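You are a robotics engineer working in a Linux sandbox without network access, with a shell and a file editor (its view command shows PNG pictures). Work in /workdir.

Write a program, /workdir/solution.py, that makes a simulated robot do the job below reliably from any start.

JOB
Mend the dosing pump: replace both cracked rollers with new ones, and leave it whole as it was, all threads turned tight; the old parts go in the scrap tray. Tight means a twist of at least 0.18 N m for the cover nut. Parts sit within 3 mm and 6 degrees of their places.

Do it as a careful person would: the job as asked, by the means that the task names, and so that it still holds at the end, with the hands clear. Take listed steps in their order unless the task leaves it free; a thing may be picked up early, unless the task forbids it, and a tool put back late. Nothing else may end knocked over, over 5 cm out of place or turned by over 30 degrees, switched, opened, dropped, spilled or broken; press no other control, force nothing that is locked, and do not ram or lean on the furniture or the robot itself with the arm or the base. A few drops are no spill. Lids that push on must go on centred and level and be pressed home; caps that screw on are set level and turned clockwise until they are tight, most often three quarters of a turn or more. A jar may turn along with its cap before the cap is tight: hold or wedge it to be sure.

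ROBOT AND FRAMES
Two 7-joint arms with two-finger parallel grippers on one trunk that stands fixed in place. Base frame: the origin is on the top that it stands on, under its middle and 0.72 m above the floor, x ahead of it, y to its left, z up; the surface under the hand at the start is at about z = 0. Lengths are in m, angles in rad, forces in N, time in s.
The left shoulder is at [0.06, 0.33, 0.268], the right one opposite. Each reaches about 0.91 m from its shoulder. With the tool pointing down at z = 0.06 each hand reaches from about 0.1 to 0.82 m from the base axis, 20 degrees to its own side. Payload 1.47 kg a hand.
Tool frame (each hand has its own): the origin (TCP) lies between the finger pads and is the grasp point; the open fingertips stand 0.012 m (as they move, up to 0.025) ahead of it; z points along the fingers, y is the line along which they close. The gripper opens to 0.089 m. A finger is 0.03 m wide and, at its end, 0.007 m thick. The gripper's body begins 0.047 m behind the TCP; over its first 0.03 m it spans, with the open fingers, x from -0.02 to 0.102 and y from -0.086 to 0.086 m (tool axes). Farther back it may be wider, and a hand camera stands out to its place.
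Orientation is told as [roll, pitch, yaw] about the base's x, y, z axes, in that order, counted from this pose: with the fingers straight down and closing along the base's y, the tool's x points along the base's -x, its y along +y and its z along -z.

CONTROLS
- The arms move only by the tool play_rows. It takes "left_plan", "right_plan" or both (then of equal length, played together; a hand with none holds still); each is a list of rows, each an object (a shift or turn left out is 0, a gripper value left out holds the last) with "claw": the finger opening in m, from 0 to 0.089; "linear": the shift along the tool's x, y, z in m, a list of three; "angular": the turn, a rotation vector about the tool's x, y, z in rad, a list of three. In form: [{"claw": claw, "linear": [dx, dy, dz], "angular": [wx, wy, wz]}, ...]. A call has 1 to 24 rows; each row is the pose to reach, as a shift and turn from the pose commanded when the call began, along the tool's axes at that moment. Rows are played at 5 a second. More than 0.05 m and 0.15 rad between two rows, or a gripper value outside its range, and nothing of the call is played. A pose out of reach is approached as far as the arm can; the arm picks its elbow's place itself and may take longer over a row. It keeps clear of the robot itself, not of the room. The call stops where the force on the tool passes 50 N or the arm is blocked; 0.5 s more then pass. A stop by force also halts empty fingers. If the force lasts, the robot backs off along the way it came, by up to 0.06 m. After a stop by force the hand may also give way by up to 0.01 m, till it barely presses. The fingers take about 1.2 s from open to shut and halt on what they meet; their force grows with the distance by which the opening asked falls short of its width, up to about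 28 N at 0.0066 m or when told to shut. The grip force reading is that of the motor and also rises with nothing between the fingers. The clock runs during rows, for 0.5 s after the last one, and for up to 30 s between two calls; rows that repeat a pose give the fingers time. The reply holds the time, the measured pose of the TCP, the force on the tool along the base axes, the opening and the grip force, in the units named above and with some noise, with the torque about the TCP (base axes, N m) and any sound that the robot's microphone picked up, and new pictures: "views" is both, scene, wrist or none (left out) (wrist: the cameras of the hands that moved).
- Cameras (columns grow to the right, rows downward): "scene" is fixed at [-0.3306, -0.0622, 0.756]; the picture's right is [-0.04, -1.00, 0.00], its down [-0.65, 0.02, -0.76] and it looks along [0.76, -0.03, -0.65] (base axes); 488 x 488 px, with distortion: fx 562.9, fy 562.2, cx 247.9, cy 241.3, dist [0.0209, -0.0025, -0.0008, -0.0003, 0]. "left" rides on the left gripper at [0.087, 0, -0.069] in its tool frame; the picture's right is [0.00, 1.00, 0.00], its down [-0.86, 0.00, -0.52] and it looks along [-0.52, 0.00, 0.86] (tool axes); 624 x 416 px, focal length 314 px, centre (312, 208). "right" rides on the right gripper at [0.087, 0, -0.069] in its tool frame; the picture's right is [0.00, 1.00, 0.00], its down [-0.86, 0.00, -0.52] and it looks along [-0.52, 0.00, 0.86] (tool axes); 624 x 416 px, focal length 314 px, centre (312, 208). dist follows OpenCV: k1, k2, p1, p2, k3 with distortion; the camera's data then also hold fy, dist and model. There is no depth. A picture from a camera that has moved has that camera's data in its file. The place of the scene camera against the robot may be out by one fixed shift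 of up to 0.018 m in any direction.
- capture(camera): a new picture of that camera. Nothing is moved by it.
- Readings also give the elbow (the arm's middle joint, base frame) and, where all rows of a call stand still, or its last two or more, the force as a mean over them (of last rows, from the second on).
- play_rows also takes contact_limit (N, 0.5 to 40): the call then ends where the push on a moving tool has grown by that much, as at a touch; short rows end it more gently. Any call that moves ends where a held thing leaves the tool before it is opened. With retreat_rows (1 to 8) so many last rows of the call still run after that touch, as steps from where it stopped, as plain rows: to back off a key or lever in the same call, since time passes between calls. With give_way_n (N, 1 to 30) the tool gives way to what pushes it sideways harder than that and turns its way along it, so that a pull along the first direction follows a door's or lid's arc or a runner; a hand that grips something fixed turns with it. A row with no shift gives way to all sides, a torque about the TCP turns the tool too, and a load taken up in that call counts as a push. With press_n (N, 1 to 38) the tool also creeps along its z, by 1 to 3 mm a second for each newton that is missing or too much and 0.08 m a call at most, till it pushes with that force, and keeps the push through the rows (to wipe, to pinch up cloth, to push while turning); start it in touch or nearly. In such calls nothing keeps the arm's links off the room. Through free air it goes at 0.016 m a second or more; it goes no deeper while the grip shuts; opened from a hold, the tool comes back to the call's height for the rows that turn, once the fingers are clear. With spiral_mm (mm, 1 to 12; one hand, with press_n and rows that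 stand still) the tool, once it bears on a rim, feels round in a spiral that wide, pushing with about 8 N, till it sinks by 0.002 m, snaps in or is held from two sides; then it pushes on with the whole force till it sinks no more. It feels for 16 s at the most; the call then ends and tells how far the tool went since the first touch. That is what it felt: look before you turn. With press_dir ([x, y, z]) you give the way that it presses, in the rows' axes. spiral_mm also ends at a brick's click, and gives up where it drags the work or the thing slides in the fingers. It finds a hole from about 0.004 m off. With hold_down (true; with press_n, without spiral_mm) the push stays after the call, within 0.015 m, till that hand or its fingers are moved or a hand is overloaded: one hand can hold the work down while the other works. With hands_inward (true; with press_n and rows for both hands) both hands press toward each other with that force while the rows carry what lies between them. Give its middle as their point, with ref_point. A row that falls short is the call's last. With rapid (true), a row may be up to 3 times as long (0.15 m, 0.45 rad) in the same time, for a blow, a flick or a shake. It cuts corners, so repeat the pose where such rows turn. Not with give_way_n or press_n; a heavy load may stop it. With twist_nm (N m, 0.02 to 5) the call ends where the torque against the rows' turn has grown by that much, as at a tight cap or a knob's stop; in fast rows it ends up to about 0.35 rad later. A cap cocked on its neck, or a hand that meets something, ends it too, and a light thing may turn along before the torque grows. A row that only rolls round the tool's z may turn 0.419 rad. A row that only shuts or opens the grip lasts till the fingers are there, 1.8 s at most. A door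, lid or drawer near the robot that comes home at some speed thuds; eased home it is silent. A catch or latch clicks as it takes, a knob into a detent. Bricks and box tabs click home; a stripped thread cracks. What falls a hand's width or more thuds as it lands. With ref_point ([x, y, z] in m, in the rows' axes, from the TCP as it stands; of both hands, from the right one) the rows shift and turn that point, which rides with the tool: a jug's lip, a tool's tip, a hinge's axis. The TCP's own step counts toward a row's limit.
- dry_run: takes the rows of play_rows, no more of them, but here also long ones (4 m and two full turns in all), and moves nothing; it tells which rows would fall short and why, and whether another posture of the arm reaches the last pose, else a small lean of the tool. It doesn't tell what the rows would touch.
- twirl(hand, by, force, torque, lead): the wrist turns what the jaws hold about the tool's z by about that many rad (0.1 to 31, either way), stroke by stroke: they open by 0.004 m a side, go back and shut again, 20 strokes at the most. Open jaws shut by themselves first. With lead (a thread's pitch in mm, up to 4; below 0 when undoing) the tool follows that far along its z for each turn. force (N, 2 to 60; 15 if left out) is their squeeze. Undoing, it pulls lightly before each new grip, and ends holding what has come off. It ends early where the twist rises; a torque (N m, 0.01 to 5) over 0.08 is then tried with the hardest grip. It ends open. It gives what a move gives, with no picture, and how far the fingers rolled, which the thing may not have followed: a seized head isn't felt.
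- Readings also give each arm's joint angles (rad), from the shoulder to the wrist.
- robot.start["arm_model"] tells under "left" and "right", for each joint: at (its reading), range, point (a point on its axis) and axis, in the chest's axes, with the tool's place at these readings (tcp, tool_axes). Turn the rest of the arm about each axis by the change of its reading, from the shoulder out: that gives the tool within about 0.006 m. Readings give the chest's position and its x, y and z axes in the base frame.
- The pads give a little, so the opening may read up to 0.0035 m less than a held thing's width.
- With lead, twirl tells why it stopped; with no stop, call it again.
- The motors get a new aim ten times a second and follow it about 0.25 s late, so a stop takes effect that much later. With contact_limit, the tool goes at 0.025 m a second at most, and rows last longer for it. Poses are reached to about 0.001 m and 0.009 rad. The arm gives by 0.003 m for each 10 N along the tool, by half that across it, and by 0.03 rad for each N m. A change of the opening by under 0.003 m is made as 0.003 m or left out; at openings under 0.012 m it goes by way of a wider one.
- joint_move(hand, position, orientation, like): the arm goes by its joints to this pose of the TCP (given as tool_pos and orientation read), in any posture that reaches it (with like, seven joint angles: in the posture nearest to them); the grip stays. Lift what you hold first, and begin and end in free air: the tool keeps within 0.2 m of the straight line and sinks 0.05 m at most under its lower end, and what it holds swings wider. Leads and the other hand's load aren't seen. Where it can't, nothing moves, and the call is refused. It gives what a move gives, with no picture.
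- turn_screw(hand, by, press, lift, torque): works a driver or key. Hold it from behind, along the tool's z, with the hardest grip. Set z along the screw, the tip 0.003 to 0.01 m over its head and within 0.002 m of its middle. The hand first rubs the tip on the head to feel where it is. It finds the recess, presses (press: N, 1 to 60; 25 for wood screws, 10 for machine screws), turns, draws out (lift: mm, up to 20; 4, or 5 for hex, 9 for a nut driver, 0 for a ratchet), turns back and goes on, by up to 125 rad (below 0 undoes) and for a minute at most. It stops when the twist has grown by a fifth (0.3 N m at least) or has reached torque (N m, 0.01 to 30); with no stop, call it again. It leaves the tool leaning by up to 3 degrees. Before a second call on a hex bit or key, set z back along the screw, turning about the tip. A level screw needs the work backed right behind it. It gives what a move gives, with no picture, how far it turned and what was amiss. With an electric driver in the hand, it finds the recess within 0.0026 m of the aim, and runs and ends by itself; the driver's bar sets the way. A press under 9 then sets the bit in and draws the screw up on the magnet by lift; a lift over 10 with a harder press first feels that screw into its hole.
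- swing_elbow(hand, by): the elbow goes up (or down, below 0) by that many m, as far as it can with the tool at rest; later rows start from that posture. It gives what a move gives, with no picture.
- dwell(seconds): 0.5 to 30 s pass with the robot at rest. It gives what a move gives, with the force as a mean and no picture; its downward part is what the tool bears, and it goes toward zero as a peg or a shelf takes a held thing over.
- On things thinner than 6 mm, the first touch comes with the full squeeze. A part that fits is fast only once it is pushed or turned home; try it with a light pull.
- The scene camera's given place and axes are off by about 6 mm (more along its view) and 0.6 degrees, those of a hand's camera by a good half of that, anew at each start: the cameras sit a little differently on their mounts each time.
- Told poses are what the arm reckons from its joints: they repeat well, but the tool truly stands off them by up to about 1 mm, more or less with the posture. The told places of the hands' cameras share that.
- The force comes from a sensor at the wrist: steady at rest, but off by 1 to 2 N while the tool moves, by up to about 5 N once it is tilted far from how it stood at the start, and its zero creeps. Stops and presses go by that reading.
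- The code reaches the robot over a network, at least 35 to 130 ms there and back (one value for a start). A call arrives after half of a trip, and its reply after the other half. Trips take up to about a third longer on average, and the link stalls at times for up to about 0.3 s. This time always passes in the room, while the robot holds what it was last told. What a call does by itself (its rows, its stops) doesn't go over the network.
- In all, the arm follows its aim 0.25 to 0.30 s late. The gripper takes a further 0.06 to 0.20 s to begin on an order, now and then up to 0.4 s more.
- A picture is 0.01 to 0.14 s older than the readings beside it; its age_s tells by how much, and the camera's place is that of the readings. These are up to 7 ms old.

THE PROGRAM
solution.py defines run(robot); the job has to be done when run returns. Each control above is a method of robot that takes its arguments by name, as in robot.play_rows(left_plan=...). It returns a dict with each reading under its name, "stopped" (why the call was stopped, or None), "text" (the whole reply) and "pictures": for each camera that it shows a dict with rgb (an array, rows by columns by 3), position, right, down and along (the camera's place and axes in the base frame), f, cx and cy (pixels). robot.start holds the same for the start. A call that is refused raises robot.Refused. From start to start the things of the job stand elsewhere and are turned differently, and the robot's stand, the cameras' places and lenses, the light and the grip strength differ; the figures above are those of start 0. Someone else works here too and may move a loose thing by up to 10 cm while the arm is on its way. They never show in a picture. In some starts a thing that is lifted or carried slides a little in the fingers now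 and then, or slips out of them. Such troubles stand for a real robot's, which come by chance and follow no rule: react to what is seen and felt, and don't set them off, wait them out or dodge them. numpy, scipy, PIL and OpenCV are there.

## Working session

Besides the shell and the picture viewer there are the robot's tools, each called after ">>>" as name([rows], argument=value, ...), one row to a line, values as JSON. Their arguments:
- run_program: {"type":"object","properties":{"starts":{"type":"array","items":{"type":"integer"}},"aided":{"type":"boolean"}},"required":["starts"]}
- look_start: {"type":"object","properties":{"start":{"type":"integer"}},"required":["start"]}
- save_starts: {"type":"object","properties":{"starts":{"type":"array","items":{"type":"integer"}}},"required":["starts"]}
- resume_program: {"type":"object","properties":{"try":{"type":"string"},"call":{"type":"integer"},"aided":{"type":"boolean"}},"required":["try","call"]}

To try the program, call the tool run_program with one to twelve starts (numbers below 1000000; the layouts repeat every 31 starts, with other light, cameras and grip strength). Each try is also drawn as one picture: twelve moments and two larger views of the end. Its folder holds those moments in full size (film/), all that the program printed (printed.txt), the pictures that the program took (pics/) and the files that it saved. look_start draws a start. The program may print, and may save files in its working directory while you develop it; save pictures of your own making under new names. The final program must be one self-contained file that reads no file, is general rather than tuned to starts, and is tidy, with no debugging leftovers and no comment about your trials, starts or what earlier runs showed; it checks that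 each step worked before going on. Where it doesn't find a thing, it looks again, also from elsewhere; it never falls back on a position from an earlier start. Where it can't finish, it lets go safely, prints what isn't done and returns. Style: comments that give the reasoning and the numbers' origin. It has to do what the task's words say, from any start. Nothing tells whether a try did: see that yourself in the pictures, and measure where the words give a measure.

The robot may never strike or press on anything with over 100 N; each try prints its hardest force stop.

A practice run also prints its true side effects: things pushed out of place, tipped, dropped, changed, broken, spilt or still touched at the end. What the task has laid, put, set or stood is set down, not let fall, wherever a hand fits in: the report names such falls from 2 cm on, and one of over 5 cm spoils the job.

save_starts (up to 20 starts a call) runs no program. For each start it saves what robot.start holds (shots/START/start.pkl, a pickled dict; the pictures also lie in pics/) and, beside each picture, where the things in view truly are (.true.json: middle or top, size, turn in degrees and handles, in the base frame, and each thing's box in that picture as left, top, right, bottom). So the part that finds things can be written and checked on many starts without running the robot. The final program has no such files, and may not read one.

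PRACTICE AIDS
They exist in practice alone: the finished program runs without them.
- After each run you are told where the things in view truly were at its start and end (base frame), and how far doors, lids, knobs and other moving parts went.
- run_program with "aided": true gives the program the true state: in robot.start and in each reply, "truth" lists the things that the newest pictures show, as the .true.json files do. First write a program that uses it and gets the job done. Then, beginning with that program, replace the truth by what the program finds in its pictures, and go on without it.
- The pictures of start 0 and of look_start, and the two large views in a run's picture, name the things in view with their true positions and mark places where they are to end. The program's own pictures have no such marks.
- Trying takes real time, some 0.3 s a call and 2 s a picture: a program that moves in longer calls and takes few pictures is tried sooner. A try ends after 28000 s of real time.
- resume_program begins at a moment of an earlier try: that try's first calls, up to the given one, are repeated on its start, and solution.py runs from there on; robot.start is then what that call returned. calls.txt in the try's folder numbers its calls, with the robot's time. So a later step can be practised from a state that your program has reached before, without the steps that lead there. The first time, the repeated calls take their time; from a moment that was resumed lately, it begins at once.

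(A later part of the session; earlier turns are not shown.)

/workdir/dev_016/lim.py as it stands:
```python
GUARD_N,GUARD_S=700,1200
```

View /workdir/v/a.png

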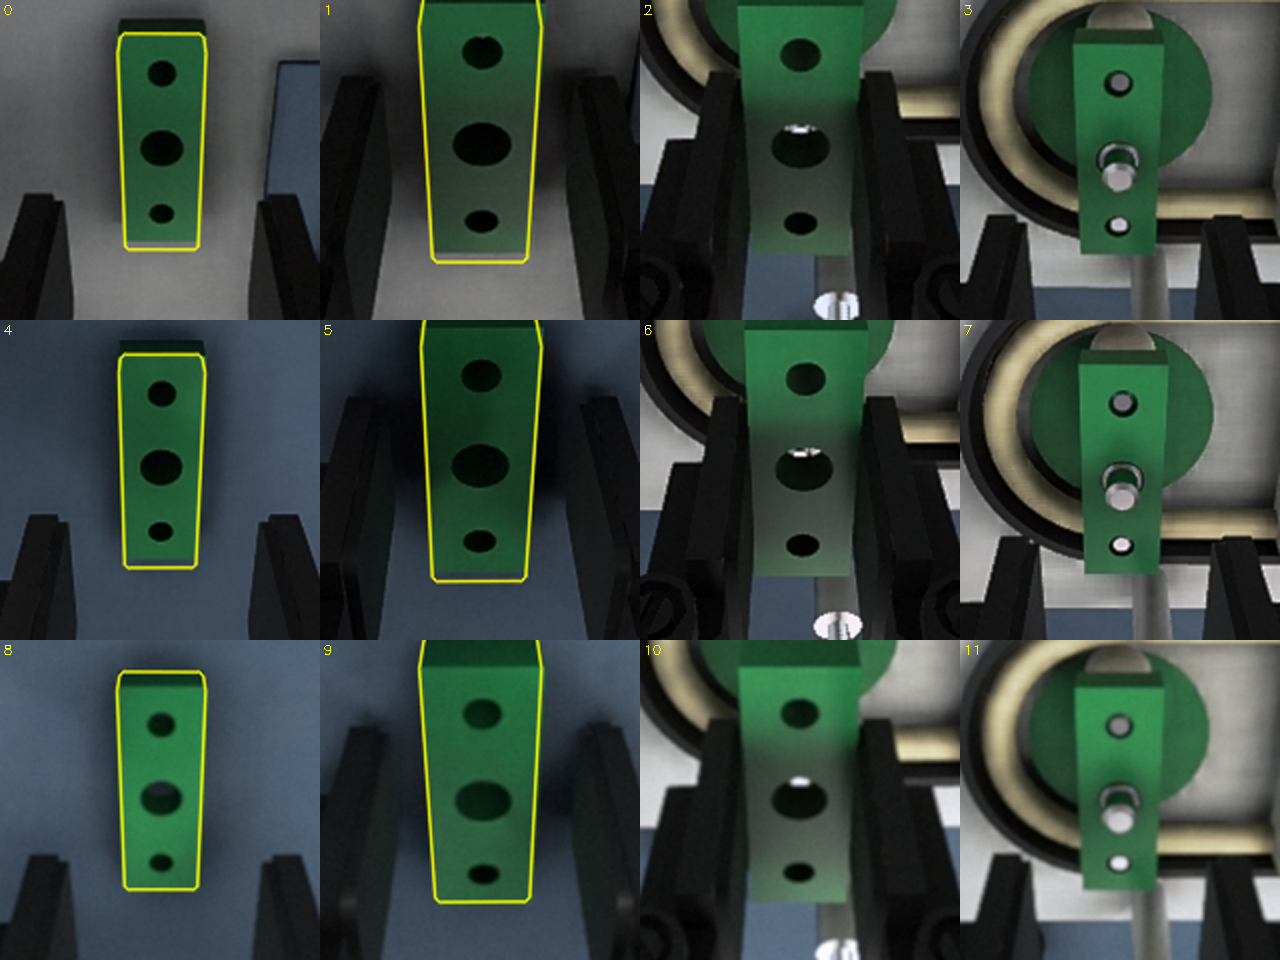

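```bash
cd /workdir && grep -c "search" runs/017*/log.txt | paste -sd' '; for s in 2 63 67 71 72 83 85; do echo -n "$s: "; awk '/lay_aside|scrap cr/{f=1} f&&/lower ->/{s=$0; sub(/.*lower -> \(/,"",s); sub(/,.*/,"",s); printf "%s ",s; f=0} END{print ""}' runs/017_start$s/log.txt; done; for s in 2 63 67 71 72 85; do echo -n "$s: "; grep check_seat runs/017_start$s/log.txt | sed 's/.*-> ((//; s/, .err.*//' | tr -d '(),' | paste -sd' '; done; grep -v "dry" runs/017_start83/log.txt | tail -32 | cut -c1-150 | head -14;  grep "dry" runs/017_start83/log.txt | tail -50 | cut -c1-210 | awk 'NR%4==0'
```

```text
runs/017_start2/log.txt:0 runs/017_start62/log.txt:0 runs/017_start63/log.txt:0 runs/017_start67/log.txt:0 runs/017_start71/log.txt:0 runs/017_start72/log.txt:0 runs/017_start73/log.txt:0 runs/017_start76/log.txt:0 runs/017_start83/log.txt:0 runs/017_start85/log.txt:0 runs/017_start91/log.txt:0
2: 8.1 8.2 5.0 8.1 7.8 4.7 4.5 
63: 7.7 8.2 8.3 7.9 5.0 7.1 6.9 
67: 8.1 8.4 5.1 5.1 8.1 7.0 6.9 
71: 7.2 7.8 5.2 8.0 4.5 5.1 5.1 
72: 7.9 7.9 5.1 8.1 4.9 4.8 5.1 11.4 
83: 7.7 7.9 8.4 5.2 8.0 6.7 6.9 
85: 5.0 8.0 5.2 8.1 4.7 4.9 4.7 6.3 
2: [0.1 0.1 0.0] 0.81 [0.4 0.5 0.0] 0.94 [0.5 3.6 -0.0] 0.8 [0.2 0.3 -0.0] 0.95 [-0.5 0.6 0.0] 0.96 [-0.1 -0.0 -0.0] 1.0 [-0.1 -0.3 -0.0] 1.0 [0.2 -0.0 -0.0] 0.96
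63: [-0.1 -0.2 0.0] 0.8 [0.2 -0.8 0.0] 0.91 [0.6 3.3 -0.0] 0.79 [0.1 -0.6 -0.0] 1.0 [-0.9 0.5 0.0] 0.99 [-0.1 -0.1 -0.0] 0.95 [0.1 -0.3 -0.0] 0.78 [0.4 0.1 -0.0] 1.0
67: [-0.8 -0.1 0.0] 0.79 [-0.3 -0.0 0.0] 0.96 [-2.6 2.5 -0.0] 0.81 [0.1 -0.3 -0.0] 1.0 [-0.1 -0.1 0.0] 1.0 [-0.1 -0.5 -0.0] 0.96 [0.3 0.3 -0.0] 0.94 [-0.1 0.0 -0.0] 0.99
71: [-0.3 -0.4 0.0] 0.74 [0.2 -0.6 0.0] 0.91 [-2.5 1.8 -0.0] 0.84 [0.1 -0.7 -0.0] 0.98 [-0.1 -0.3 0.0] 0.99 [-0.4 0.3 -0.0] 1.0 [-0.0 0.3 -0.0] 0.92 [-0.4 -0.2 -0.0] 0.99 [-0.6 -0.2 -0.0] 0.95
72: [0.3 -0.4 0.0] 0.84 [0.2 -0.0 0.0] 0.62 [-0.3 -0.3 0.0] 0.95 [0.2 -0.2 -0.0] 1.0 [-0.5 0.7 0.0] 1.0 [0.2 0.0 -0.0] 0.95 [-0.1 0.1 -0.0] 1.0 [0.2 -0.4 -0.0] 0.89
85: [-0.2 -0.3 0.0] 0.85 [-0.2 -0.2 0.0] 0.94 [-2.7 2.3 -0.0] 0.82 [-0.1 -0.5 -0.0] 1.0 [0.5 -0.0 0.0] 1.0 [0.2 -0.2 -0.0] 0.96 [0.1 0.2 -0.0] 0.95 [0.0 -0.1 -0.0] 0.94
[193 325s]   lower -> (6.9, 'F', [0.4, 1.0, 0.9])
[195 328s] pick_up new roller
[197 331s]   approach -> ([189.0, 69.0, 40.0], -180, 0.0, 'q', [0.6, -0.4, 0.6, 2.8, 0.3, 0.7, 0.9])
[198 331s]   pic {"p": [0.1892, 0.0678, 0.0845], "o": [0.0, 0.002, 3.14], "w": 0.0341}
[198 331s]   recognise -> (True, [189.9, 70.1, 27.0], 'err [-0.1, 0.1, -0.0] tilt 0 dyaw -54')
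[200 334s]   lower -> (0.1, 'F', [0.0, 0.3, -0.1])
[201 334s]   pic {"p": [0.1897, 0.0696, 0.0396], "o": [0.0, 0.0, 3.138], "w": 0.0341}
[203 336s]   close_on -> ([-0.6, -0.0, 12.7], 'err [0.4, 0.0, 0.7] tilt 0 dyaw -54', 0.0179)
[204 338s] put_in new roller
[206 342s]   approach -> ([171.0, -131.0, 90.0], 90, 0.0, 'q', [0.8, 0.2, 0.6, 2.2, -0.1, 0.8, -0.2])
[207 342s]   pic {"p": [0.1715, -0.1306, 0.1311], "o": [0.002, 0.005, 1.564], "w": 0.0179}
[207 342s]   slid -> ([0.9, -0.0, 0.0], (0.83), 'err [-0.5, -1.1, 0.4] tilt 2 dyaw 37')
[208 345s]    play_rows {'contact_limit': 4} stopped in row 9 (left hand): the force on the tool changed by as much as w [] p [171.9, -130.8, 90.2] F 
[208 345s]   lower -> (2.5, 'F', [-0.3, 0.4, 0.7])
[420 347s]   dry 7 : row 3, 4, 5, 6, 7 (row 3: the arm would meet the other arm; short by 0.026 m and 0.035 rad; no clear posture reaches the last pose from here)
[424 347s]   dry 7 : row 3, 4, 5, 6, 7 (row 3: the arm would meet the other arm; short by 0.035 m and 0.07 rad; no clear posture reaches the last pose from here)
[428 347s]   dry 7 : row 4, 5, 6, 7 (row 4: the arm would meet the other arm; short by 0.09 m and 0.209 rad; no clear posture reaches the last pose from here)
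[432 347s]   dry 7 : row 3, 4, 5, 6, 7 (row 3: the arm would meet the other arm; short by 0.039 m and 0.087 rad; no clear posture reaches the last pose from here)
[436 347s]   dry 7 : row 3, 4, 5, 6, 7 (row 3: the arm would meet the other arm; short by 0.047 m and 0.157 rad; no clear posture reaches the last pose from here)
[440 347s]   dry 8 : row 3, 4, 5, 6, 7, 8 (row 3: the arm would meet the other arm; short by 0.011 m and 0.035 rad; no clear posture reaches the last pose from here)
[444 347s]   dry 9 : row 4, 5, 6, 7, 8, 9 (row 4: the arm would meet the other arm; short by 0.039 m and 0.401 rad; no clear posture reaches the last pose from here)
[448 347s]   dry 7 : row 3, 4, 5, 6, 7 (row 3: the arm would meet the other arm; short by 0.032 m and 0.07 rad; no clear posture reaches the last pose from here)
[452 347s]   dry 9 : row 3, 4, 5, 6, 7, 8, 9 (row 3: the arm would meet the other arm; short by 0.026 m and 0.192 rad; no clear posture reaches the last pose from here)
[456 347s]   dry 11 : row 8, 9, 10, 11 (row 8: the arm would meet the other arm; short by 0.025 m and 0.541 rad; no clear posture reaches the last pose from here)
[460 347s]   dry 7 : row 3, 4, 5, 6, 7 (row 3: the arm would meet the other arm; short by 0.02 m and 0.035 rad; no clear posture reaches the last pose from here)
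[464 347s]   dry 7 : row 4, 5, 6, 7 (row 4: the arm would meet the other arm; short by 0.077 m and 0.297 rad; no clear posture reaches the last pose from here)
```

```bash
cd /workdir && ls && wc -l dev/*.py && cat build.sh && cat dev/head.py dev/lim.py dev/motion.py
```

```text
build.sh
dev
dev_016
geo.py
lay.py
mont.py
pics
pm.py
pv.py
runs
shots
show.py
solution.py
start0
t1.py
t2.py
t_cal.py
t_col.py
t_find.py
t_hand.py
t_lib.py
t_pump.py
tab.py
v
  170 dev/bench.py
   88 dev/debug.py
   16 dev/e1.py
   27 dev/e2.py
   46 dev/e3.py
   31 dev/e4.py
   19 dev/e5.py
  638 dev/flow.py
   25 dev/guard.py
   11 dev/head.py
   58 dev/lib0.py
    1 dev/lim.py
  221 dev/motion.py
  114 dev/parts.py
  178 dev/vision.py
 1643 total
#!/bin/bash
# build.sh [clean] [extra.py]
cd /workdir
if [ "$1" = clean ]; then cat dev/{head,motion,vision,parts,bench,flow}.py > solution.py
else cat dev/{head,motion,vision,parts,bench,flow}.py $1 dev/debug.py > solution.py; fi
python3 -c "exec(open('solution.py').read())" && wc -l solution.py
"""Mends the dosing pump with the left hand: strips it, scraps the two cracked rollers, fits new ones and builds it up again.

Lengths are in m and in the base frame unless said otherwise. Places come from the left hand's camera,
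whose mount is measured on the pump itself; sizes are those of the pump's parts and of the gripper.
"""
import re

import cv2
import numpy as np
from scipy.optimize import least_squares
from scipy.spatial.transform import Rotation as Rot
GUARD_N,GUARD_S=650,1300


# ---------------------------------------------------------------- the arms

WRIST_END = 2.8  # the last joint goes to 3.05 rad either way


class Failure(Exception):
    """A step that did not work and that its caller may try again or give up."""


def wrap(a):
    return (a + np.pi) % (2 * np.pi) - np.pi


def unit(angle):
    return np.array([np.cos(angle), np.sin(angle)])


def at(xy, z):
    return np.array([xy[0], xy[1], z], float)


def tool_axes(yaw, pitch=0.0, roll=0.0):
    """Tool axes (columns) for an orientation as the robot tells it."""
    return Rot.from_euler("xyz", [roll, pitch, yaw]).as_matrix() @ np.diag([-1.0, 1.0, -1.0])


class Arm:
    """One arm, moved by absolute poses (place, yaw, pitch) in the base frame."""

    def __init__(self, robot, side):
        self.robot, self.side = robot, side
        self.sign = 1 if side == "left" else -1
        self.shoulder = np.array(robot.start["arm_model"][side]["point"][0][:2], float)
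        self.reply = robot.start
        self.gains, self.mount = None, np.zeros(6)  # of its camera: white balance and the error of its told pose
        self.forget_aim()

    def read(self, name):
        return np.array(self.reply[self.side + "_" + name], float)

    @property
    def pos(self):
        return self.read("tool_pos")

    @property
    def axes(self):
        roll, pitch, yaw = self.read("orientation")
        return tool_axes(yaw, pitch, roll)

    @property
    def width(self):
        return float(self.read("grip_width"))

    @property
    def yaw(self):
        return float(self.read("orientation")[2])

    @property
    def pitch(self):
        return float(self.read("orientation")[1])

    @property
    def wrist(self):
        """The last joint's angle, mirrored for the right arm; it grows with the yaw."""
        return self.sign * float(self.read("joint angles")[6])

    def forget_aim(self):
        """Rows count from the commanded pose, which no reply tells; start again from the measured one."""
        self.aim, self.aim_axes, self.samples = self.pos, self.axes, 1

    def bearing(self, p):
        return np.arctan2(p[1] - self.shoulder[1], p[0] - self.shoulder[0])

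    def wrist_for(self, p, yaw):
        """The last joint's angle (mirrored for the right arm) with the hand upright at p and the elbow up."""
        return wrap(yaw - self.bearing(p) - np.pi)

    def within_reach(self, p, yaw, pitch):
        """p, drawn toward the shoulder if the arm would have to be stretched for it.

        By the arm's model, upper arm and forearm span 0.65 m from a height of 0.268 m,
        and the wrist lies 0.25 m behind the TCP and 0.076 m to the shoulder's side of it.
        """
        wrist = p - 0.25 * tool_axes(yaw, pitch)[:, 2]
        most = 0.076 + np.sqrt(max(0.635 ** 2 - (wrist[2] - 0.268) ** 2, 0))
        return p - at(unit(self.bearing(p)) * max(np.linalg.norm(wrist[:2] - self.shoulder) - most, 0), 0)

    def raise_elbow(self):
        """The elbow drifts sideways and down over many moves; up, it is clear of the room and the wrist keeps its range."""
        if abs(self.read("joint angles")[2]) > 0.7:
            try:
                self.reply = self.robot.swing_elbow(hand=self.side, by=0.15)
            except self.robot.Refused:
                return
            self.forget_aim()

    def repose(self, joints):
        """Goes to the posture nearest to these joint angles with the hand in its place and its wrist in mid-range."""
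        self.reply = self.robot.joint_move(hand=self.side, position=self.pos.tolist(), like=[float(q) for q in joints],
                                           orientation=[0, 0, float(wrap(self.bearing(self.pos) + np.pi))])
        self.forget_aim()

    def rows_to(self, poses, claw=None):
        """Rows for (place, axes) poses; turns of more than half a round stay continuous."""
        rows, before = [], np.zeros(3)
        for p, axes in poses:
            turn = Rot.from_matrix(self.aim_axes.T @ axes).as_rotvec()
            size = np.linalg.norm(turn)
            if size > 1e-6:
                turn = min((turn * (1 + k * 2 * np.pi / size) for k in (0, -1, 1)),
                           key=lambda t: np.linalg.norm(t - before))
            before = turn
            rows.append({"linear": (self.aim_axes.T @ (p - self.aim)).tolist(), "angular": turn.tolist()})
            if claw is not None:
                rows[-1]["claw"] = float(np.clip(claw, 0, 0.089))
        return rows

    def path(self, stops, step, turn_step):
        """Poses along straight lines through stops of (place, yaw, pitch); yaw None keeps the heading.

        The hand turns the way round that keeps the last joint inside its range.
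        """
        roll, pitch, yaw = Rot.from_matrix(self.aim_axes @ np.diag([-1.0, 1.0, -1.0])).as_euler("xyz")
        here, angles = self.aim, np.array([yaw, pitch, roll])
        wrist = self.wrist + wrap(self.wrist_for(here, yaw) - self.wrist)
        poses = []
        for p, yaw, pitch in stops:
            swing = wrap(self.bearing(p) - self.bearing(here))
            if yaw is None:
                goal, wrist = np.array([angles[0], pitch, 0.0]), wrist - swing
            else:
                goal = np.array([angles[0] + self.wrist_for(p, yaw) - wrist + swing, pitch, 0.0])
                wrist = self.wrist_for(p, yaw)
            n = int(max(1, np.ceil(np.linalg.norm(p - here) / step), np.ceil(np.linalg.norm(goal - angles) / turn_step)))
            poses += [(here + (p - here) * k / n, tool_axes(*(angles + (goal - angles) * k / n))) for k in range(1, n + 1)]
            here, angles = p, goal
        return poses

    def short_rows(self, rows):
        """The numbers (from 1) of the rows that the arm could not follow; nothing moves."""
        try:
            text = self.robot.dry_run(**{self.side + "_plan": rows})["text"]
        except self.robot.Refused:
            return [1]
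        listed = re.search(r"fall short: rows? ([^(]*)", text)
        return [int(n) for n in re.findall(r"\d+", listed.group(1))] if listed else []

    def trial(self, stops):
        """Whether the arm could follow these stops from where it is, and whether it would get to the last."""
        poses = self.path(stops, 0.1, 0.6)
        if len(poses) > 24:
            poses = self.path(stops, 0.3, 1.5)
        short = self.short_rows(self.rows_to(poses))
        return not short, len(poses) not in short

    def send(self, rows, **options):
        self.reply = self.robot.play_rows(**{self.side + "_plan": rows}, **options)
        return self.reply["stopped"]

    def play(self, poses, claw=None, **options):
        """One call. Returns why it stopped, or None."""
        self.send(self.rows_to(poses, claw), **options)
        short = "out of reach" in self.reply["text"]
        if self.reply["stopped"] or short or "press_n" in options:
            self.forget_aim()
        else:
            # Each pose is missed by a new 0.4 mm or so: the mean miss is the error of our own aim.
            self.aim, self.aim_axes = poses[-1]
            if claw is None or claw > 0:
                self.samples = min(self.samples + 1, 5)
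                self.aim = self.aim + (self.pos - self.aim) / self.samples
                miss = Rot.from_matrix(self.axes @ self.aim_axes.T).as_rotvec()
                self.aim_axes = Rot.from_rotvec(miss / self.samples).as_matrix() @ self.aim_axes
        if short:
            raise Failure("the %s arm cannot get to %s" % (self.side, np.round(poses[-1][0], 3)))
        return self.reply["stopped"]

    def follow(self, stops, claw=None, step=0.035, **options):
        poses = self.path(stops, step, 0.14)
        for k in range(0, len(poses), 24):
            stopped = self.play(poses[k:k + 24], claw, **options)
            if stopped:
                return stopped
        return None

    def move(self, p, yaw=None, pitch=0.0, **options):
        return self.follow([(np.array(p, float), yaw, pitch)], **options)

    def grip(self, width):
        """Sets the opening with the hand at rest."""
        self.send([{"claw": float(np.clip(width, 0, 0.089))}])
        return self.width

    def press(self, force, rows, **options):
        """Pushes along the fingers with that force for so many rows."""
        self.send([{}] * rows, press_n=force, **options)
        self.forget_aim()

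    @staticmethod
    def roll_rows(angle, lead, step):
        count = max(1, int(np.ceil(abs(angle) / step)))
        return [{"angular": [0, 0, a], "linear": [0, 0, lead * a / (2 * np.pi)]} for a in np.linspace(0, angle, count + 1)[1:].tolist()]

    def roll(self, angle, lead=0.0, **options):
        """Turns clockwise about the fingers' axis and follows a thread of that lead. Returns the angle made."""
        rows, wrist = self.roll_rows(angle, lead, 0.41), self.wrist
        if self.send(rows, **options) or "out of reach" in self.reply["text"]:
            self.forget_aim()
            return wrist - self.wrist
        self.aim = self.aim + self.aim_axes @ rows[-1]["linear"]
        self.aim_axes = self.aim_axes @ Rot.from_rotvec(rows[-1]["angular"]).as_matrix()
        return angle

    def free_roll(self, way):
        """How far the hand could roll from here, clockwise for way 1, before the wrist ends or the robot is in the way."""
        angle = way * max(WRIST_END + way * self.wrist, 0.01)
        rows = self.roll_rows(angle, 0.0, 0.25)
        short = self.short_rows(rows)
        return angle * max(min(short) - 2, 0) / len(rows) if short else angle
```

```bash
cd /workdir && cat dev/vision.py dev/parts.py
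```

```text
# ---------------------------------------------------------------- pictures

def turned(yaw):
    c, s = np.cos(yaw), np.sin(yaw)
    return np.array([[c, -s, 0], [s, c, 0], [0, 0, 1.0]])


def circle(radius, z, n=36):
    a = np.arange(n) * 2 * np.pi / n
    return np.column_stack([radius * np.cos(a), radius * np.sin(a), np.full(n, z)])


def cylinder(radius, height, bevel=0.001):
    """Rim points of an upright cylinder whose top centre is the origin."""
    return np.vstack([circle(radius - bevel, 0), circle(radius, -bevel), circle(radius, -height)])


def block(half_x, half_y, height, bevel=0.001):
    """Corner points of a block whose top centre is the origin."""
    signs = [(1, 1), (1, -1), (-1, -1), (-1, 1)]
    layers = [(bevel, bevel, 0.0)] + [(a, b, z) for z in (-bevel, -height) for a, b in ((bevel, 0), (0, bevel))]
    return np.array([[sx * (half_x - a), sy * (half_y - b), z] for a, b, z in layers for sx, sy in signs])


def disc(radius):
    return cv2.getStructuringElement(cv2.MORPH_ELLIPSE, (2 * radius + 1,) * 2)


def blurred(image, sigma):
    return cv2.GaussianBlur(image, (0, 0), sigma)


# Edges are sought in differences of channels: blur moves no edge in these.
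TINTS = {"dark": (-1 / 3, -1 / 3, -1 / 3), "white": (1 / 3, 1 / 3, 1 / 3), "red": (1, -0.5, -0.5),
         "green": (-0.5, 1, -0.5), "blue": (-0.5, -0.5, 1), "brown": (0, 1, -1)}


def white_balance(picture):
    """Channel gains that take the cast out: what is bright here (bench, card, robot) is grey or white."""
    rgb = np.asarray(picture["rgb"], np.float32)[::4, ::4, :3].reshape(-1, 3)
    rgb = rgb[rgb.max(1) < 250] + 1
    bright = rgb[rgb.min(1) > np.percentile(rgb.min(1), 55)]
    return (1 / np.median(bright / bright.mean(1, keepdims=True), axis=0)).astype(np.float32)


class View:
    """A picture of the hand's camera. `mount` (shift and turn, camera axes) corrects the told camera pose."""

    def __init__(self, picture, gains, mount, fingers=()):
        self.rgb = np.asarray(picture["rgb"], np.float32)[..., :3] * gains
        self.told_place = np.array(picture["position"], float)
        self.told_axes = Rot.from_matrix(np.column_stack([picture[k] for k in ("right", "down", "along")])).as_matrix()
        self.focal = float(picture["f"])
        self.centre = np.array([picture["cx"], picture["cy"]], float)
        self.set_mount(mount)
        self.open = ~self.covered(fingers, 4)

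    def set_mount(self, mount):
        self.place = self.told_place + self.told_axes @ mount[:3]
        self.axes = self.told_axes @ Rot.from_rotvec(mount[3:]).as_matrix()

    def project(self, points):
        local = (np.asarray(points, float) - self.place) @ self.axes
        return local[..., :2] / np.maximum(local[..., 2:], 0.01) * self.focal + self.centre

    def on_plane(self, pixel, z):
        """Where the rays through these pixels meet the level plane at height z."""
        flat = (np.asarray(pixel, float) - self.centre) / self.focal
        ray = np.concatenate([flat, np.ones_like(flat[..., :1])], -1) @ self.axes.T
        return self.place + ray * (z - self.place[2]) / np.minimum(ray[..., 2:], -1e-3)

    def inside(self, pixel, border=2):
        rows, columns = self.rgb.shape[:2]
        return ((pixel >= border) & (pixel <= np.array([columns, rows]) - 1 - border)).all(-1)

    def covered(self, bodies, margin):
        """The mask of the pixels that these convex bodies (arrays of points) cover."""
        mask = np.zeros(self.rgb.shape[:2], np.uint8)
        for points in bodies:
            hull = cv2.convexHull(self.project(points).round().astype(np.int32))
            cv2.fillConvexPoly(mask, hull, 1)
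            cv2.polylines(mask, [hull], True, 1, 2 * margin + 1)
        return mask > 0

    def sample(self, image, pixel):
        """The image's values at pixels given as an array of (rows, columns, 2); 0 outside of it."""
        return cv2.remap(image.astype(np.float32), np.clip(pixel, -1e4, 1e4).astype(np.float32), None, cv2.INTER_LINEAR)

    def at_points(self, image, points):
        return self.sample(image, self.project(np.reshape(points, (1, -1, 3))))[0]

    def tint(self, name):
        return self.rgb @ np.array(TINTS[name], np.float32)

    def mask(self, colour):
        """The pixels of a colour, by ratios of channels, so that the exposure does not matter.

        Blue to green is 2 on the handle and 1.2 on the mat; red to green is 3.4 on cap and tray
        and 1.6 on an old roller; a nut has half the blue of the mat or bench round it.
        """
        r, g, b = np.moveaxis(blurred(self.rgb, 0.8) + 3, -1, 0)
        if colour in ("dark", "black"):
            filled = np.clip(np.where(self.open, b, np.median(b[self.open])), 0, 255).astype(np.uint8)
            small = cv2.resize(filled, None, fx=0.125, fy=0.125, interpolation=cv2.INTER_AREA)
            around = cv2.resize(cv2.medianBlur(small, 21), b.shape[::-1])
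            grey = np.maximum(np.abs(b - r), np.abs(g - r)) < 0.15 * b + 6
            return grey & (b < (0.8 if colour == "dark" else 0.5) * around)
        return {"blue": (b > 1.6 * g) & (b > 2.2 * r),
                "red": (r > 2 * g) & (r > 2 * b),
                "green": (g > 1.5 * r) & (g > 1.25 * b),
                "brown": (r > 1.25 * g) & (r < 2.4 * g) & (g > 1.2 * b),
                "mat": (b > 1.22 * r) & (b < 2.2 * r) & (b > 1.08 * g) & (g > r),
                "white": (b < 1.2 * r) & (r < 1.2 * b) & (g < 1.15 * r) & (r < 1.15 * g)}[colour]

    def bare_bench(self):
        """The pixels that look like bare mat or top, and those of them that surely are: they border on the mat.

        Shadows change by under 3 % a pixel, edges by more. A white card is half again as bright as the top.
        """
        light = blurred(self.tint("white"), 1.3) + 10
        smooth = self.open & (cv2.dilate(np.hypot(*np.gradient(np.log(light))), disc(1)) < 0.03)
        mat = cv2.morphologyEx((self.mask("mat") & smooth).astype(np.uint8), cv2.MORPH_OPEN, disc(3)) > 0
        grey = self.mask("white") & smooth & (light < 255)
        border = grey & (cv2.dilate(mat.astype(np.uint8), disc(14)) > 0)
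        if not border.any():
            return mat | grey, mat
        grey &= light < 1.25 * np.median(light[border])
        labels = cv2.connectedComponents(grey.astype(np.uint8), connectivity=4)[1]
        touch = np.bincount(labels[border & grey], minlength=labels.max() + 1)
        return mat | grey, mat | (grey & (touch[labels] > 30))

    def blobs(self, mask, least):
        """Pixel lists (column, row) of the mask's connected patches, largest first."""
        _, labels, stats, _ = cv2.connectedComponentsWithStats((mask & self.open).astype(np.uint8))
        order = [k for k in 1 + np.argsort(-stats[1:, 4]) if stats[k, 4] >= least]
        return [np.argwhere(labels == k)[:, ::-1].astype(float) for k in order[:25]]


OUTLINE_POINTS = 80


def outline_edges(view, shape, place, axes, tint, reach):
    """Looks for the edge of a convex shape up to `reach` pixels from where it should be.

    Returns the outline's points (in the shape's frame), the pixels found for them, the outward
    normals, and how many of the outline's points were in sight.
    """
    pixel = view.project(place + shape @ axes.T)
    hull = cv2.convexHull(pixel.astype(np.float32), returnPoints=False)[:, 0]
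    corners = pixel[hull]
    sides = np.roll(corners, -1, 0) - corners
    lengths = np.linalg.norm(sides, axis=1) + 1e-9
    ends = np.cumsum(lengths)
    along = (np.arange(OUTLINE_POINTS) + 0.5) * ends[-1] / OUTLINE_POINTS
    side = np.searchsorted(ends, along)
    share = ((along - ends[side] + lengths[side]) / lengths[side])[:, None]
    points = shape[hull[side]] * (1 - share) + shape[np.roll(hull, -1)[side]] * share
    normals = sides[side][:, ::-1] * [1, -1] / lengths[side, None]
    start = view.project(place + points @ axes.T)
    normals *= np.sign(((start - corners.mean(0)) * normals).sum(1))[:, None]
    steps = np.arange(-reach - 1.5, reach + 1.51, 0.5)
    profile = view.sample(blurred(view.tint(tint), 0.7), start[:, None] + steps[None, :, None] * normals[:, None])
    fall = profile[:, :-4] - profile[:, 4:]
    steps = steps[2:-2]
    # Of two edges on a line the nearer one wins unless the other is far stronger.
    best = np.clip(np.argmax(fall * np.exp(-0.5 * (steps / reach) ** 2), axis=1), 1, len(steps) - 2)
    a, b, c = (fall[np.arange(len(best)), best + k] for k in (-1, 0, 1))
    offset = steps[best] + 0.5 * np.clip(0.5 * (a - c) / np.minimum(a - 2 * b + c, -1e-3), -1, 1)
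    in_sight = view.inside(start, reach + 2) & (view.sample(view.open, start[None])[0] > 0.5)
    good = in_sight & (b > max(4.0, 0.2 * np.percentile(b, 70)))
    return points[good], (start + offset[:, None] * normals)[good], normals[good], in_sight.sum()


def edge_misses(view, edges, place, axes):
    points, pixel, normals, _ = edges
    return ((view.project(place + points @ axes.T) - pixel) * normals).sum(1)


# ---------------------------------------------------------------- the parts and how they are found

TIP = 0.025  # how far the nearly shut fingertips stand ahead of the TCP
MAT = 0.003  # the mat's thickness


class Kind:
    """A kind of thing. Its place is the centre of its top, its heading that of its length.

    half: half length and width of what is seen and gripped (one number: a radius); height: of that;
    hold: the TCP's height over the top in a grip; base: half length, half width and height of a
    body under it. The sizes are those of this pump model, in m.
    """

    def __init__(self, colour, half, height, hold=0.0, base=None, bore=None):
        self.colour, self.height, self.hold, self.base = colour, height, hold, base
        self.round = np.isscalar(half)
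        self.half = np.broadcast_to(half, 2).astype(float)
        self.width = 2 * self.half[1]
        self.tall = height + (base[2] if base else 0)
        self.radius = half if self.round else float(np.hypot(*(base or half)[:2]))
        self.shape = cylinder(half, height) if self.round else block(*half, height)
        # A white roller's side has the grey of the bench; its top and its bore always stand out.
        self.outlines = [(circle(half, 0), colour), (circle(bore, 0), "dark")] if bore else [(self.shape, colour)]


# Each hold leaves the fingertips 1 to 3 mm over what lies under the part or, for a roller, beside it.
NUT = Kind("dark", 0.013, 0.018, hold=0.010)
COVER = Kind("blue", (0.0275, 0.006), 0.016, hold=0.012, base=(0.063, 0.074, 0.058))
CAP = Kind("red", 0.009, 0.013, hold=0.014)
BAR = Kind("green", (0.030, 0.010), 0.010, hold=0.0165)
OLD_ROLLER = Kind("brown", 0.009, 0.024, hold=0.0125)
NEW_ROLLER = Kind("white", 0.009, 0.024, hold=0.0125, bore=0.0038)
TRAY = Kind("red", (0.075, 0.060), 0.030)


class Sighting:
    """Where a thing was seen; share is the part of its outline that lay on an edge of the picture."""

    def __init__(self, top, yaw, share):
        self.top, self.yaw, self.share = top, yaw, share


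def settle(views, kind, top, yaw, reaches=(7, 4, 3)):
    """Slides and turns the model until its outlines lie on the pictures' edges. Two pictures also give its height."""
    outlines = [(view, shape, tint) for view in views for shape, tint in kind.outlines]
    start = x = np.array([*top, yaw] + [0.0] * len(outlines))
    # Weak pulls fix what the edges leave free. Each outline may be a little fat or thin all round.
    pulls = np.array([30, 30, 100 if len(views) > 1 else 1e6, 1e3 if kind.round else 1] + [2] * len(outlines))
    for reach in reaches:
        edges = [outline_edges(view, shape, x[:3], turned(x[3]), tint, reach) for view, shape, tint in outlines]

        def misses(x):
            return [edge_misses(outline[0], found, x[:3], turned(x[3])) + fat for outline, found, fat in zip(outlines, edges, x[4:])]

        x = least_squares(lambda x: np.concatenate(misses(x) + [(x - start) * pulls]), x, loss="soft_l1",
                          f_scale=reach / 6, x_scale=[1e-3, 1e-3, 1e-3, 1e-2] + [1] * len(edges)).x
    hits = np.reshape([(np.abs(miss) < 1.0).sum() for miss in misses(x)], (len(views), -1)).sum(1)
    in_sight = np.reshape([max(found[3], 0.5 * OUTLINE_POINTS) for found in edges], (len(views), -1)).sum(1)
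    return Sighting(x[:3], x[3], (hits / in_sight).min())


def floor_under(view, kind, place):
    """The height of what a thing stands on, by the colour round its foot: the blue mat or the bench."""
    ring = at(place, 0) + circle(kind.radius + 0.008, 0)
    mat, grey = (view.at_points(view.mask(colour), ring).sum() for colour in ("mat", "white"))
    return MAT if mat > 0.5 * grey else 0.0


def ring_places(view):
    """Where a white ring of a roller's size, with a dark bore and darker round it, lies at a roller's height."""
    top = NEW_ROLLER.tall + MAT / 2
    steps = np.arange(-0.33, 0.33, 0.001)
    middle = view.on_plane(view.centre - [0, 60], top)
    grid = np.dstack(np.meshgrid(middle[0] + steps, middle[1] + steps, [top]))
    pixel = view.project(grid)
    light = np.log(blurred(view.sample(view.tint("white"), pixel), 0.8) + 10)
    around = lambda radius: np.sort([np.roll(light, tuple(np.round(p[:2]).astype(int)), (0, 1)) for p in circle(radius, 0, 12)], axis=0)
    ring, outside = around(6.3), around(13)
    score = np.minimum(0.5 * (ring[1] - blurred(light, 1.0)), ring[4] - outside[8])
    score[view.sample(view.open & view.mask("white"), pixel) < 0.5] = 0
    peaks = (score > 0.04) & (score == cv2.dilate(score, np.ones((15, 15), np.uint8))) & view.inside(pixel, 6)
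    return grid[peaks][np.argsort(-score[peaks])][:8]


def sightings(view, kind):
    """All things of a kind that stand on the bench in this picture."""
    guesses = []
    if kind is NEW_ROLLER:
        guesses = [(place, 0.0) for place in ring_places(view)]
    else:
        top = kind.tall + MAT / 2
        # On the mat a nut's top may shine; on the brighter bench its shadow is dark as well.
        colours = ("dark", "black") if kind is NUT else (kind.colour,)
        for pixels in (blob for colour in colours for blob in view.blobs(view.mask(colour), 25)):
            flat = view.on_plane(pixels, top - kind.height / 2)[:, :2]
            box = cv2.boxPoints(cv2.minAreaRect((flat * 1000).astype(np.float32))) / 1000
            length = max(box[1] - box[0], box[2] - box[1], key=np.linalg.norm)
            place, yaw = at(box.mean(0), top), np.arctan2(length[1], length[0])
            area = cv2.contourArea(cv2.convexHull(view.project(place + kind.shape @ turned(yaw).T).astype(np.float32)))
            if 0.5 * area < len(pixels) < 1.5 * area:
                guesses.append((place, yaw))
    found = []
    for place, yaw in guesses:
        # A pixel covers more ground from afar; the search must not jump to the next edge of a small thing.
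        pixels_across = kind.width * view.focal / np.linalg.norm(place - view.place)
        reaches = np.clip(pixels_across * np.array([0.12, 0.07, 0.04]), 2, 10)
        top = view.on_plane(view.project(place), kind.tall + floor_under(view, kind, place))
        seen = settle([view], kind, top, yaw, reaches)
        if seen.share > (0.8 if kind is NEW_ROLLER else 0.55):  # bolts and print make 0.75 of a roller's outline
            found.append(seen)
    return found
```

```bash
cd /workdir && cat dev/bench.py
```

```text
# ---------------------------------------------------------------- the pump

class Pump:
    """The pump's frame: its origin lies between the studs, u runs along them and v toward the closed end."""

    STUD, ROTOR, PIN = 0.062, 0.010, 0.0205  # the studs' u, the rotor's v, the roller pins' u
    # The fixed pieces as (u, v, half length, half width, top): housing, feet, hose tails, tube with its wall, rotor.
    PIECES = [(0, 0, 0.077, 0.074, 0.051), (0, 0, 0.100, 0.012, 0.012), (0, -0.083, 0.058, 0.010, 0.032),
              (0, 0.002, 0.046, 0.055, 0.075), (0, ROTOR, 0.024, 0.004, 0.096),
              (-STUD, 0, 0.006, 0.006, 0.121), (STUD, 0, 0.006, 0.006, 0.121)]

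    def __init__(self, place, yaw):
        self.place, self.yaw = np.array(place[:2], float), float(yaw)

    def point(self, u, v, z):
        return at(self.place + u * unit(self.yaw) + v * unit(self.yaw + np.pi / 2), z)

    def local(self, p):
        return (np.asarray(p)[..., :2] - self.place) @ turned(self.yaw)[:2, :2]

    def marks(self):
        """What shows best on the closed pump, as (kind, top, heading): the two nuts and the cover's handle."""
        return [(NUT, self.point(-self.STUD, 0, 0.127), 0.0), (NUT, self.point(self.STUD, 0, 0.127), 0.0),
                (COVER, self.point(0, 0, 0.125), self.yaw + np.pi / 2)]

    def facing(self, views):
        """Above 0 if the frame is the right way round: the black wall bends at +v, the white tube block lies at -v."""
        wall = [(0.044 * np.cos(a), self.ROTOR + 0.044 * np.sin(a), 0.0615) for a in np.linspace(0.6, np.pi - 0.6, 15)]
        tube_block = [(u, -0.0455, 0.075) for u in np.linspace(-0.034, 0.034, 15)]
        score = 0.0
        for view in views:
            light = np.log(view.tint("white") + 10)
            for points, sign in ((wall, -1), (tube_block, 1)):
                sides = [np.array([self.point(u, way * v, z) for u, v, z in points]) for way in (1, -1)]
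                if all(view.inside(view.project(side)).all() for side in sides):
                    # Glare on the cover only brightens, so the darker part of the line tells.
                    here, opposite = (np.percentile(view.at_points(light, side), 30) for side in sides)
                    score += sign * (here - opposite)
        return score


def fit_pump(views, pump, mount, mount_play, reaches):
    """Fits the pump's frame, and the camera's mount within `mount_play` times its usual error, to the marks' outlines.

    Seen from opposite sides, an error of the mount shifts the pump in opposite ways; so the two can be told apart.
    Returns the pump, the mount and the least share of a mark's outline that was found.
    """
    x = np.concatenate([pump.place, [pump.yaw], mount, [0.0, 0.0]])
    spread = mount_play * np.array([0.003] * 3 + [0.006] * 3)
    for reach in reaches:
        edges = []
        for view in views:
            view.set_mount(x[3:9])
            edges.append([outline_edges(view, kind.shape, top, turned(yaw), kind.colour, reach)
                          for kind, top, yaw in Pump(x, x[2]).marks()])

        def by_mark(x):
            for view in views:
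                view.set_mount(x[3:9])
            return [np.concatenate([edge_misses(view, found[k], top, turned(yaw)) for view, found in zip(views, edges)])
                    + x[9 + (kind is COVER)] for k, (kind, top, yaw) in enumerate(Pump(x, x[2]).marks())]

        x = least_squares(lambda x: np.concatenate(by_mark(x) + [2 * (x[3:9] - mount) / spread, x[9:]]), x, loss="soft_l1",
                          f_scale=reach / 6, x_scale=[1e-3, 1e-3, 1e-2, *spread / 3, 1, 1]).x
    share = min((np.abs(misses) < 1.5).sum() for misses in by_mark(x)) / (OUTLINE_POINTS * len(views))
    return Pump(x, x[2]), x[3:9], share


def spot_pump(view):
    """The closed pump, roughly and perhaps the wrong way round: a blue handle with a black nut on either side."""
    for pixels in view.blobs(view.mask("blue"), 60)[:3]:
        flat = view.on_plane(pixels, 0.117)[:, :2]
        spreads, ways = np.linalg.eigh(np.cov(flat.T))
        if not 0.04 < np.sqrt(12 * spreads[1]) < 0.08:  # the length of a strip with that spread
            continue
        light = blurred(view.rgb[..., 2], 3)
        guesses = [Pump(flat.mean(0), np.arctan2(ways[1, 0], ways[0, 0]) + d) for d in np.linspace(-0.4, 0.4, 17)]
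        guess = min(guesses, key=lambda p: view.at_points(light, [p.point(u, 0, 0.12) for u in (-p.STUD, p.STUD)]).sum())
        pump, _, share = fit_pump([view], guess, np.zeros(6), 0.3, (7, 4, 3))
        if share > 0.45:
            return pump
    return None


# ---------------------------------------------------------------- what is in the way

def finger_rings(opening, side):
    """Cross-sections of a finger in the tool frame, from its tip up to the gripper's body, as the hand's camera shows them."""
    levels = [(TIP, 0.015, 0.008), (0.008, 0.015, 0.012), (-0.008, 0.016, 0.018), (-0.025, 0.018, 0.026), (-0.047, 0.02, 0.048)]
    return [np.array([[x, side * (opening / 2 + y), z] for x in (-half, 0, half) for y in (0, thick)]) for z, half, thick in levels]


def finger_bodies(opening):
    """The fingers as convex pieces, in the tool frame."""
    return [np.vstack(rings[k:k + 2]) for rings in (finger_rings(opening, side) for side in (-1, 1)) for k in range(4)]


def hand_points(opening, load=None):
    """Points on the outside of the hand, and of the kind of part that it holds, in the tool frame."""
    body = [[x, y, -0.047] for x in (-0.025, 0, 0.025) for y in np.linspace(-0.07, 0.07, 9)]
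    camera = [[x, y, z] for x, z in [(0.045, -0.05), (0.06, -0.052), (0.075, -0.055), (0.09, -0.055), (0.102, -0.056), (0.115, -0.08)]
              for y in (-0.022, -0.008, 0.008, 0.022)]
    points = finger_rings(opening, -1) + finger_rings(opening, 1) + [body, camera, circle(0.05, -0.12, 12), circle(0.06, -0.2, 12)]
    if load:
        half = load.base or load.half
        points.append([[x * half[0], y * half[1], load.hold + load.tall] for x in np.linspace(-1, 1, 5) for y in np.linspace(-1, 1, 5)])
    return np.vstack(points)


class Solid:
    """An upright block with rounded corners that reaches from the bench up to `top`."""

    def __init__(self, top, yaw, half, rounding=0.0):
        self.top, self.yaw, self.half, self.rounding = np.array(top, float), yaw, np.array(half[:2], float), rounding

    def beside(self, points):
        """Level distance of points from its sides; below 0 inside."""
        out = np.abs((points[..., :2] - self.top[:2]) @ turned(self.yaw)[:2, :2]) - self.half + self.rounding
        return np.linalg.norm(np.maximum(out, 0), axis=-1) + np.minimum(out.max(-1), 0) - self.rounding

    def distance(self, points):
        beside, above = self.beside(points), points[..., 2] - self.top[2]
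        return np.hypot(np.maximum(beside, 0), np.maximum(above, 0)) + np.minimum(np.maximum(beside, above), 0)

    def corners(self):
        return self.top + block(*self.half, self.top[2], 0) @ turned(self.yaw).T


class BenchMap:
    """The bench round the robot in 5 mm cells: where it was seen bare, and where something unknown stands."""

    CELL, LOW, HIGH = 0.005, np.array([-0.2, -0.7]), np.array([0.9, 0.8])

    def __init__(self, views, solids):
        xs, ys = (np.arange(low, high, self.CELL) for low, high in zip(self.LOW, self.HIGH))
        self.cells = np.dstack(np.meshgrid(xs, ys, [0.0]))
        seen, plain, bare = np.zeros((3,) + self.cells.shape[:2], bool)
        for view in views:
            pixel = view.project(self.cells)
            sight = view.open & ~view.covered([solid.corners() for solid in solids], 5)
            valid = view.inside(pixel, 5) & (view.sample(sight, pixel) > 0.9)
            valid &= np.linalg.norm(self.cells - view.place, axis=2) < 0.7
            seen |= valid
            for cells, pixels in zip((plain, bare), view.bare_bench()):
                cells |= valid & (view.sample(pixels, pixel) > 0.9)
        # Thin lines, as the mat's edge, and specks are no obstacle.
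        self.unknown = cv2.morphologyEx((seen & ~plain).astype(np.uint8), cv2.MORPH_OPEN, disc(4)) > 0
        self.even_room = self.depth(bare)
        self.room = self.depth(cv2.morphologyEx(bare.astype(np.uint8), cv2.MORPH_CLOSE, disc(4)) > 0)
        self.in_unknown = self.depth(self.unknown) - self.depth(~self.unknown)

    def depth(self, mask):
        return cv2.distanceTransform(mask.astype(np.uint8), cv2.DIST_L2, 5) * self.CELL

    def least_under(self, image, foot):
        """For each cell, the image's least value under a solid that stands there."""
        count = int(np.hypot(*foot.half) / self.CELL) + 1
        steps = np.arange(-count, count + 1) * self.CELL
        return cv2.erode(image.astype(np.float32), (foot.beside(np.dstack(np.meshgrid(steps, steps))) < 0).astype(np.uint8))

    def look_up(self, image, points):
        index = np.round((np.asarray(points)[..., :2] - self.LOW) / self.CELL).astype(int)
        return image[np.clip(index[..., 1], 0, image.shape[0] - 1), np.clip(index[..., 0], 0, image.shape[1] - 1)]

    def distance(self, points):
        """Distance from unknown things, taken to rise twice as steeply as they go in (a propped card: 1.4) up to 0.28 m."""
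        height = points[..., 2] - 0.02
        return np.maximum((height - 2 * self.look_up(self.in_unknown, points)) / np.sqrt(5), height - 0.26)
```

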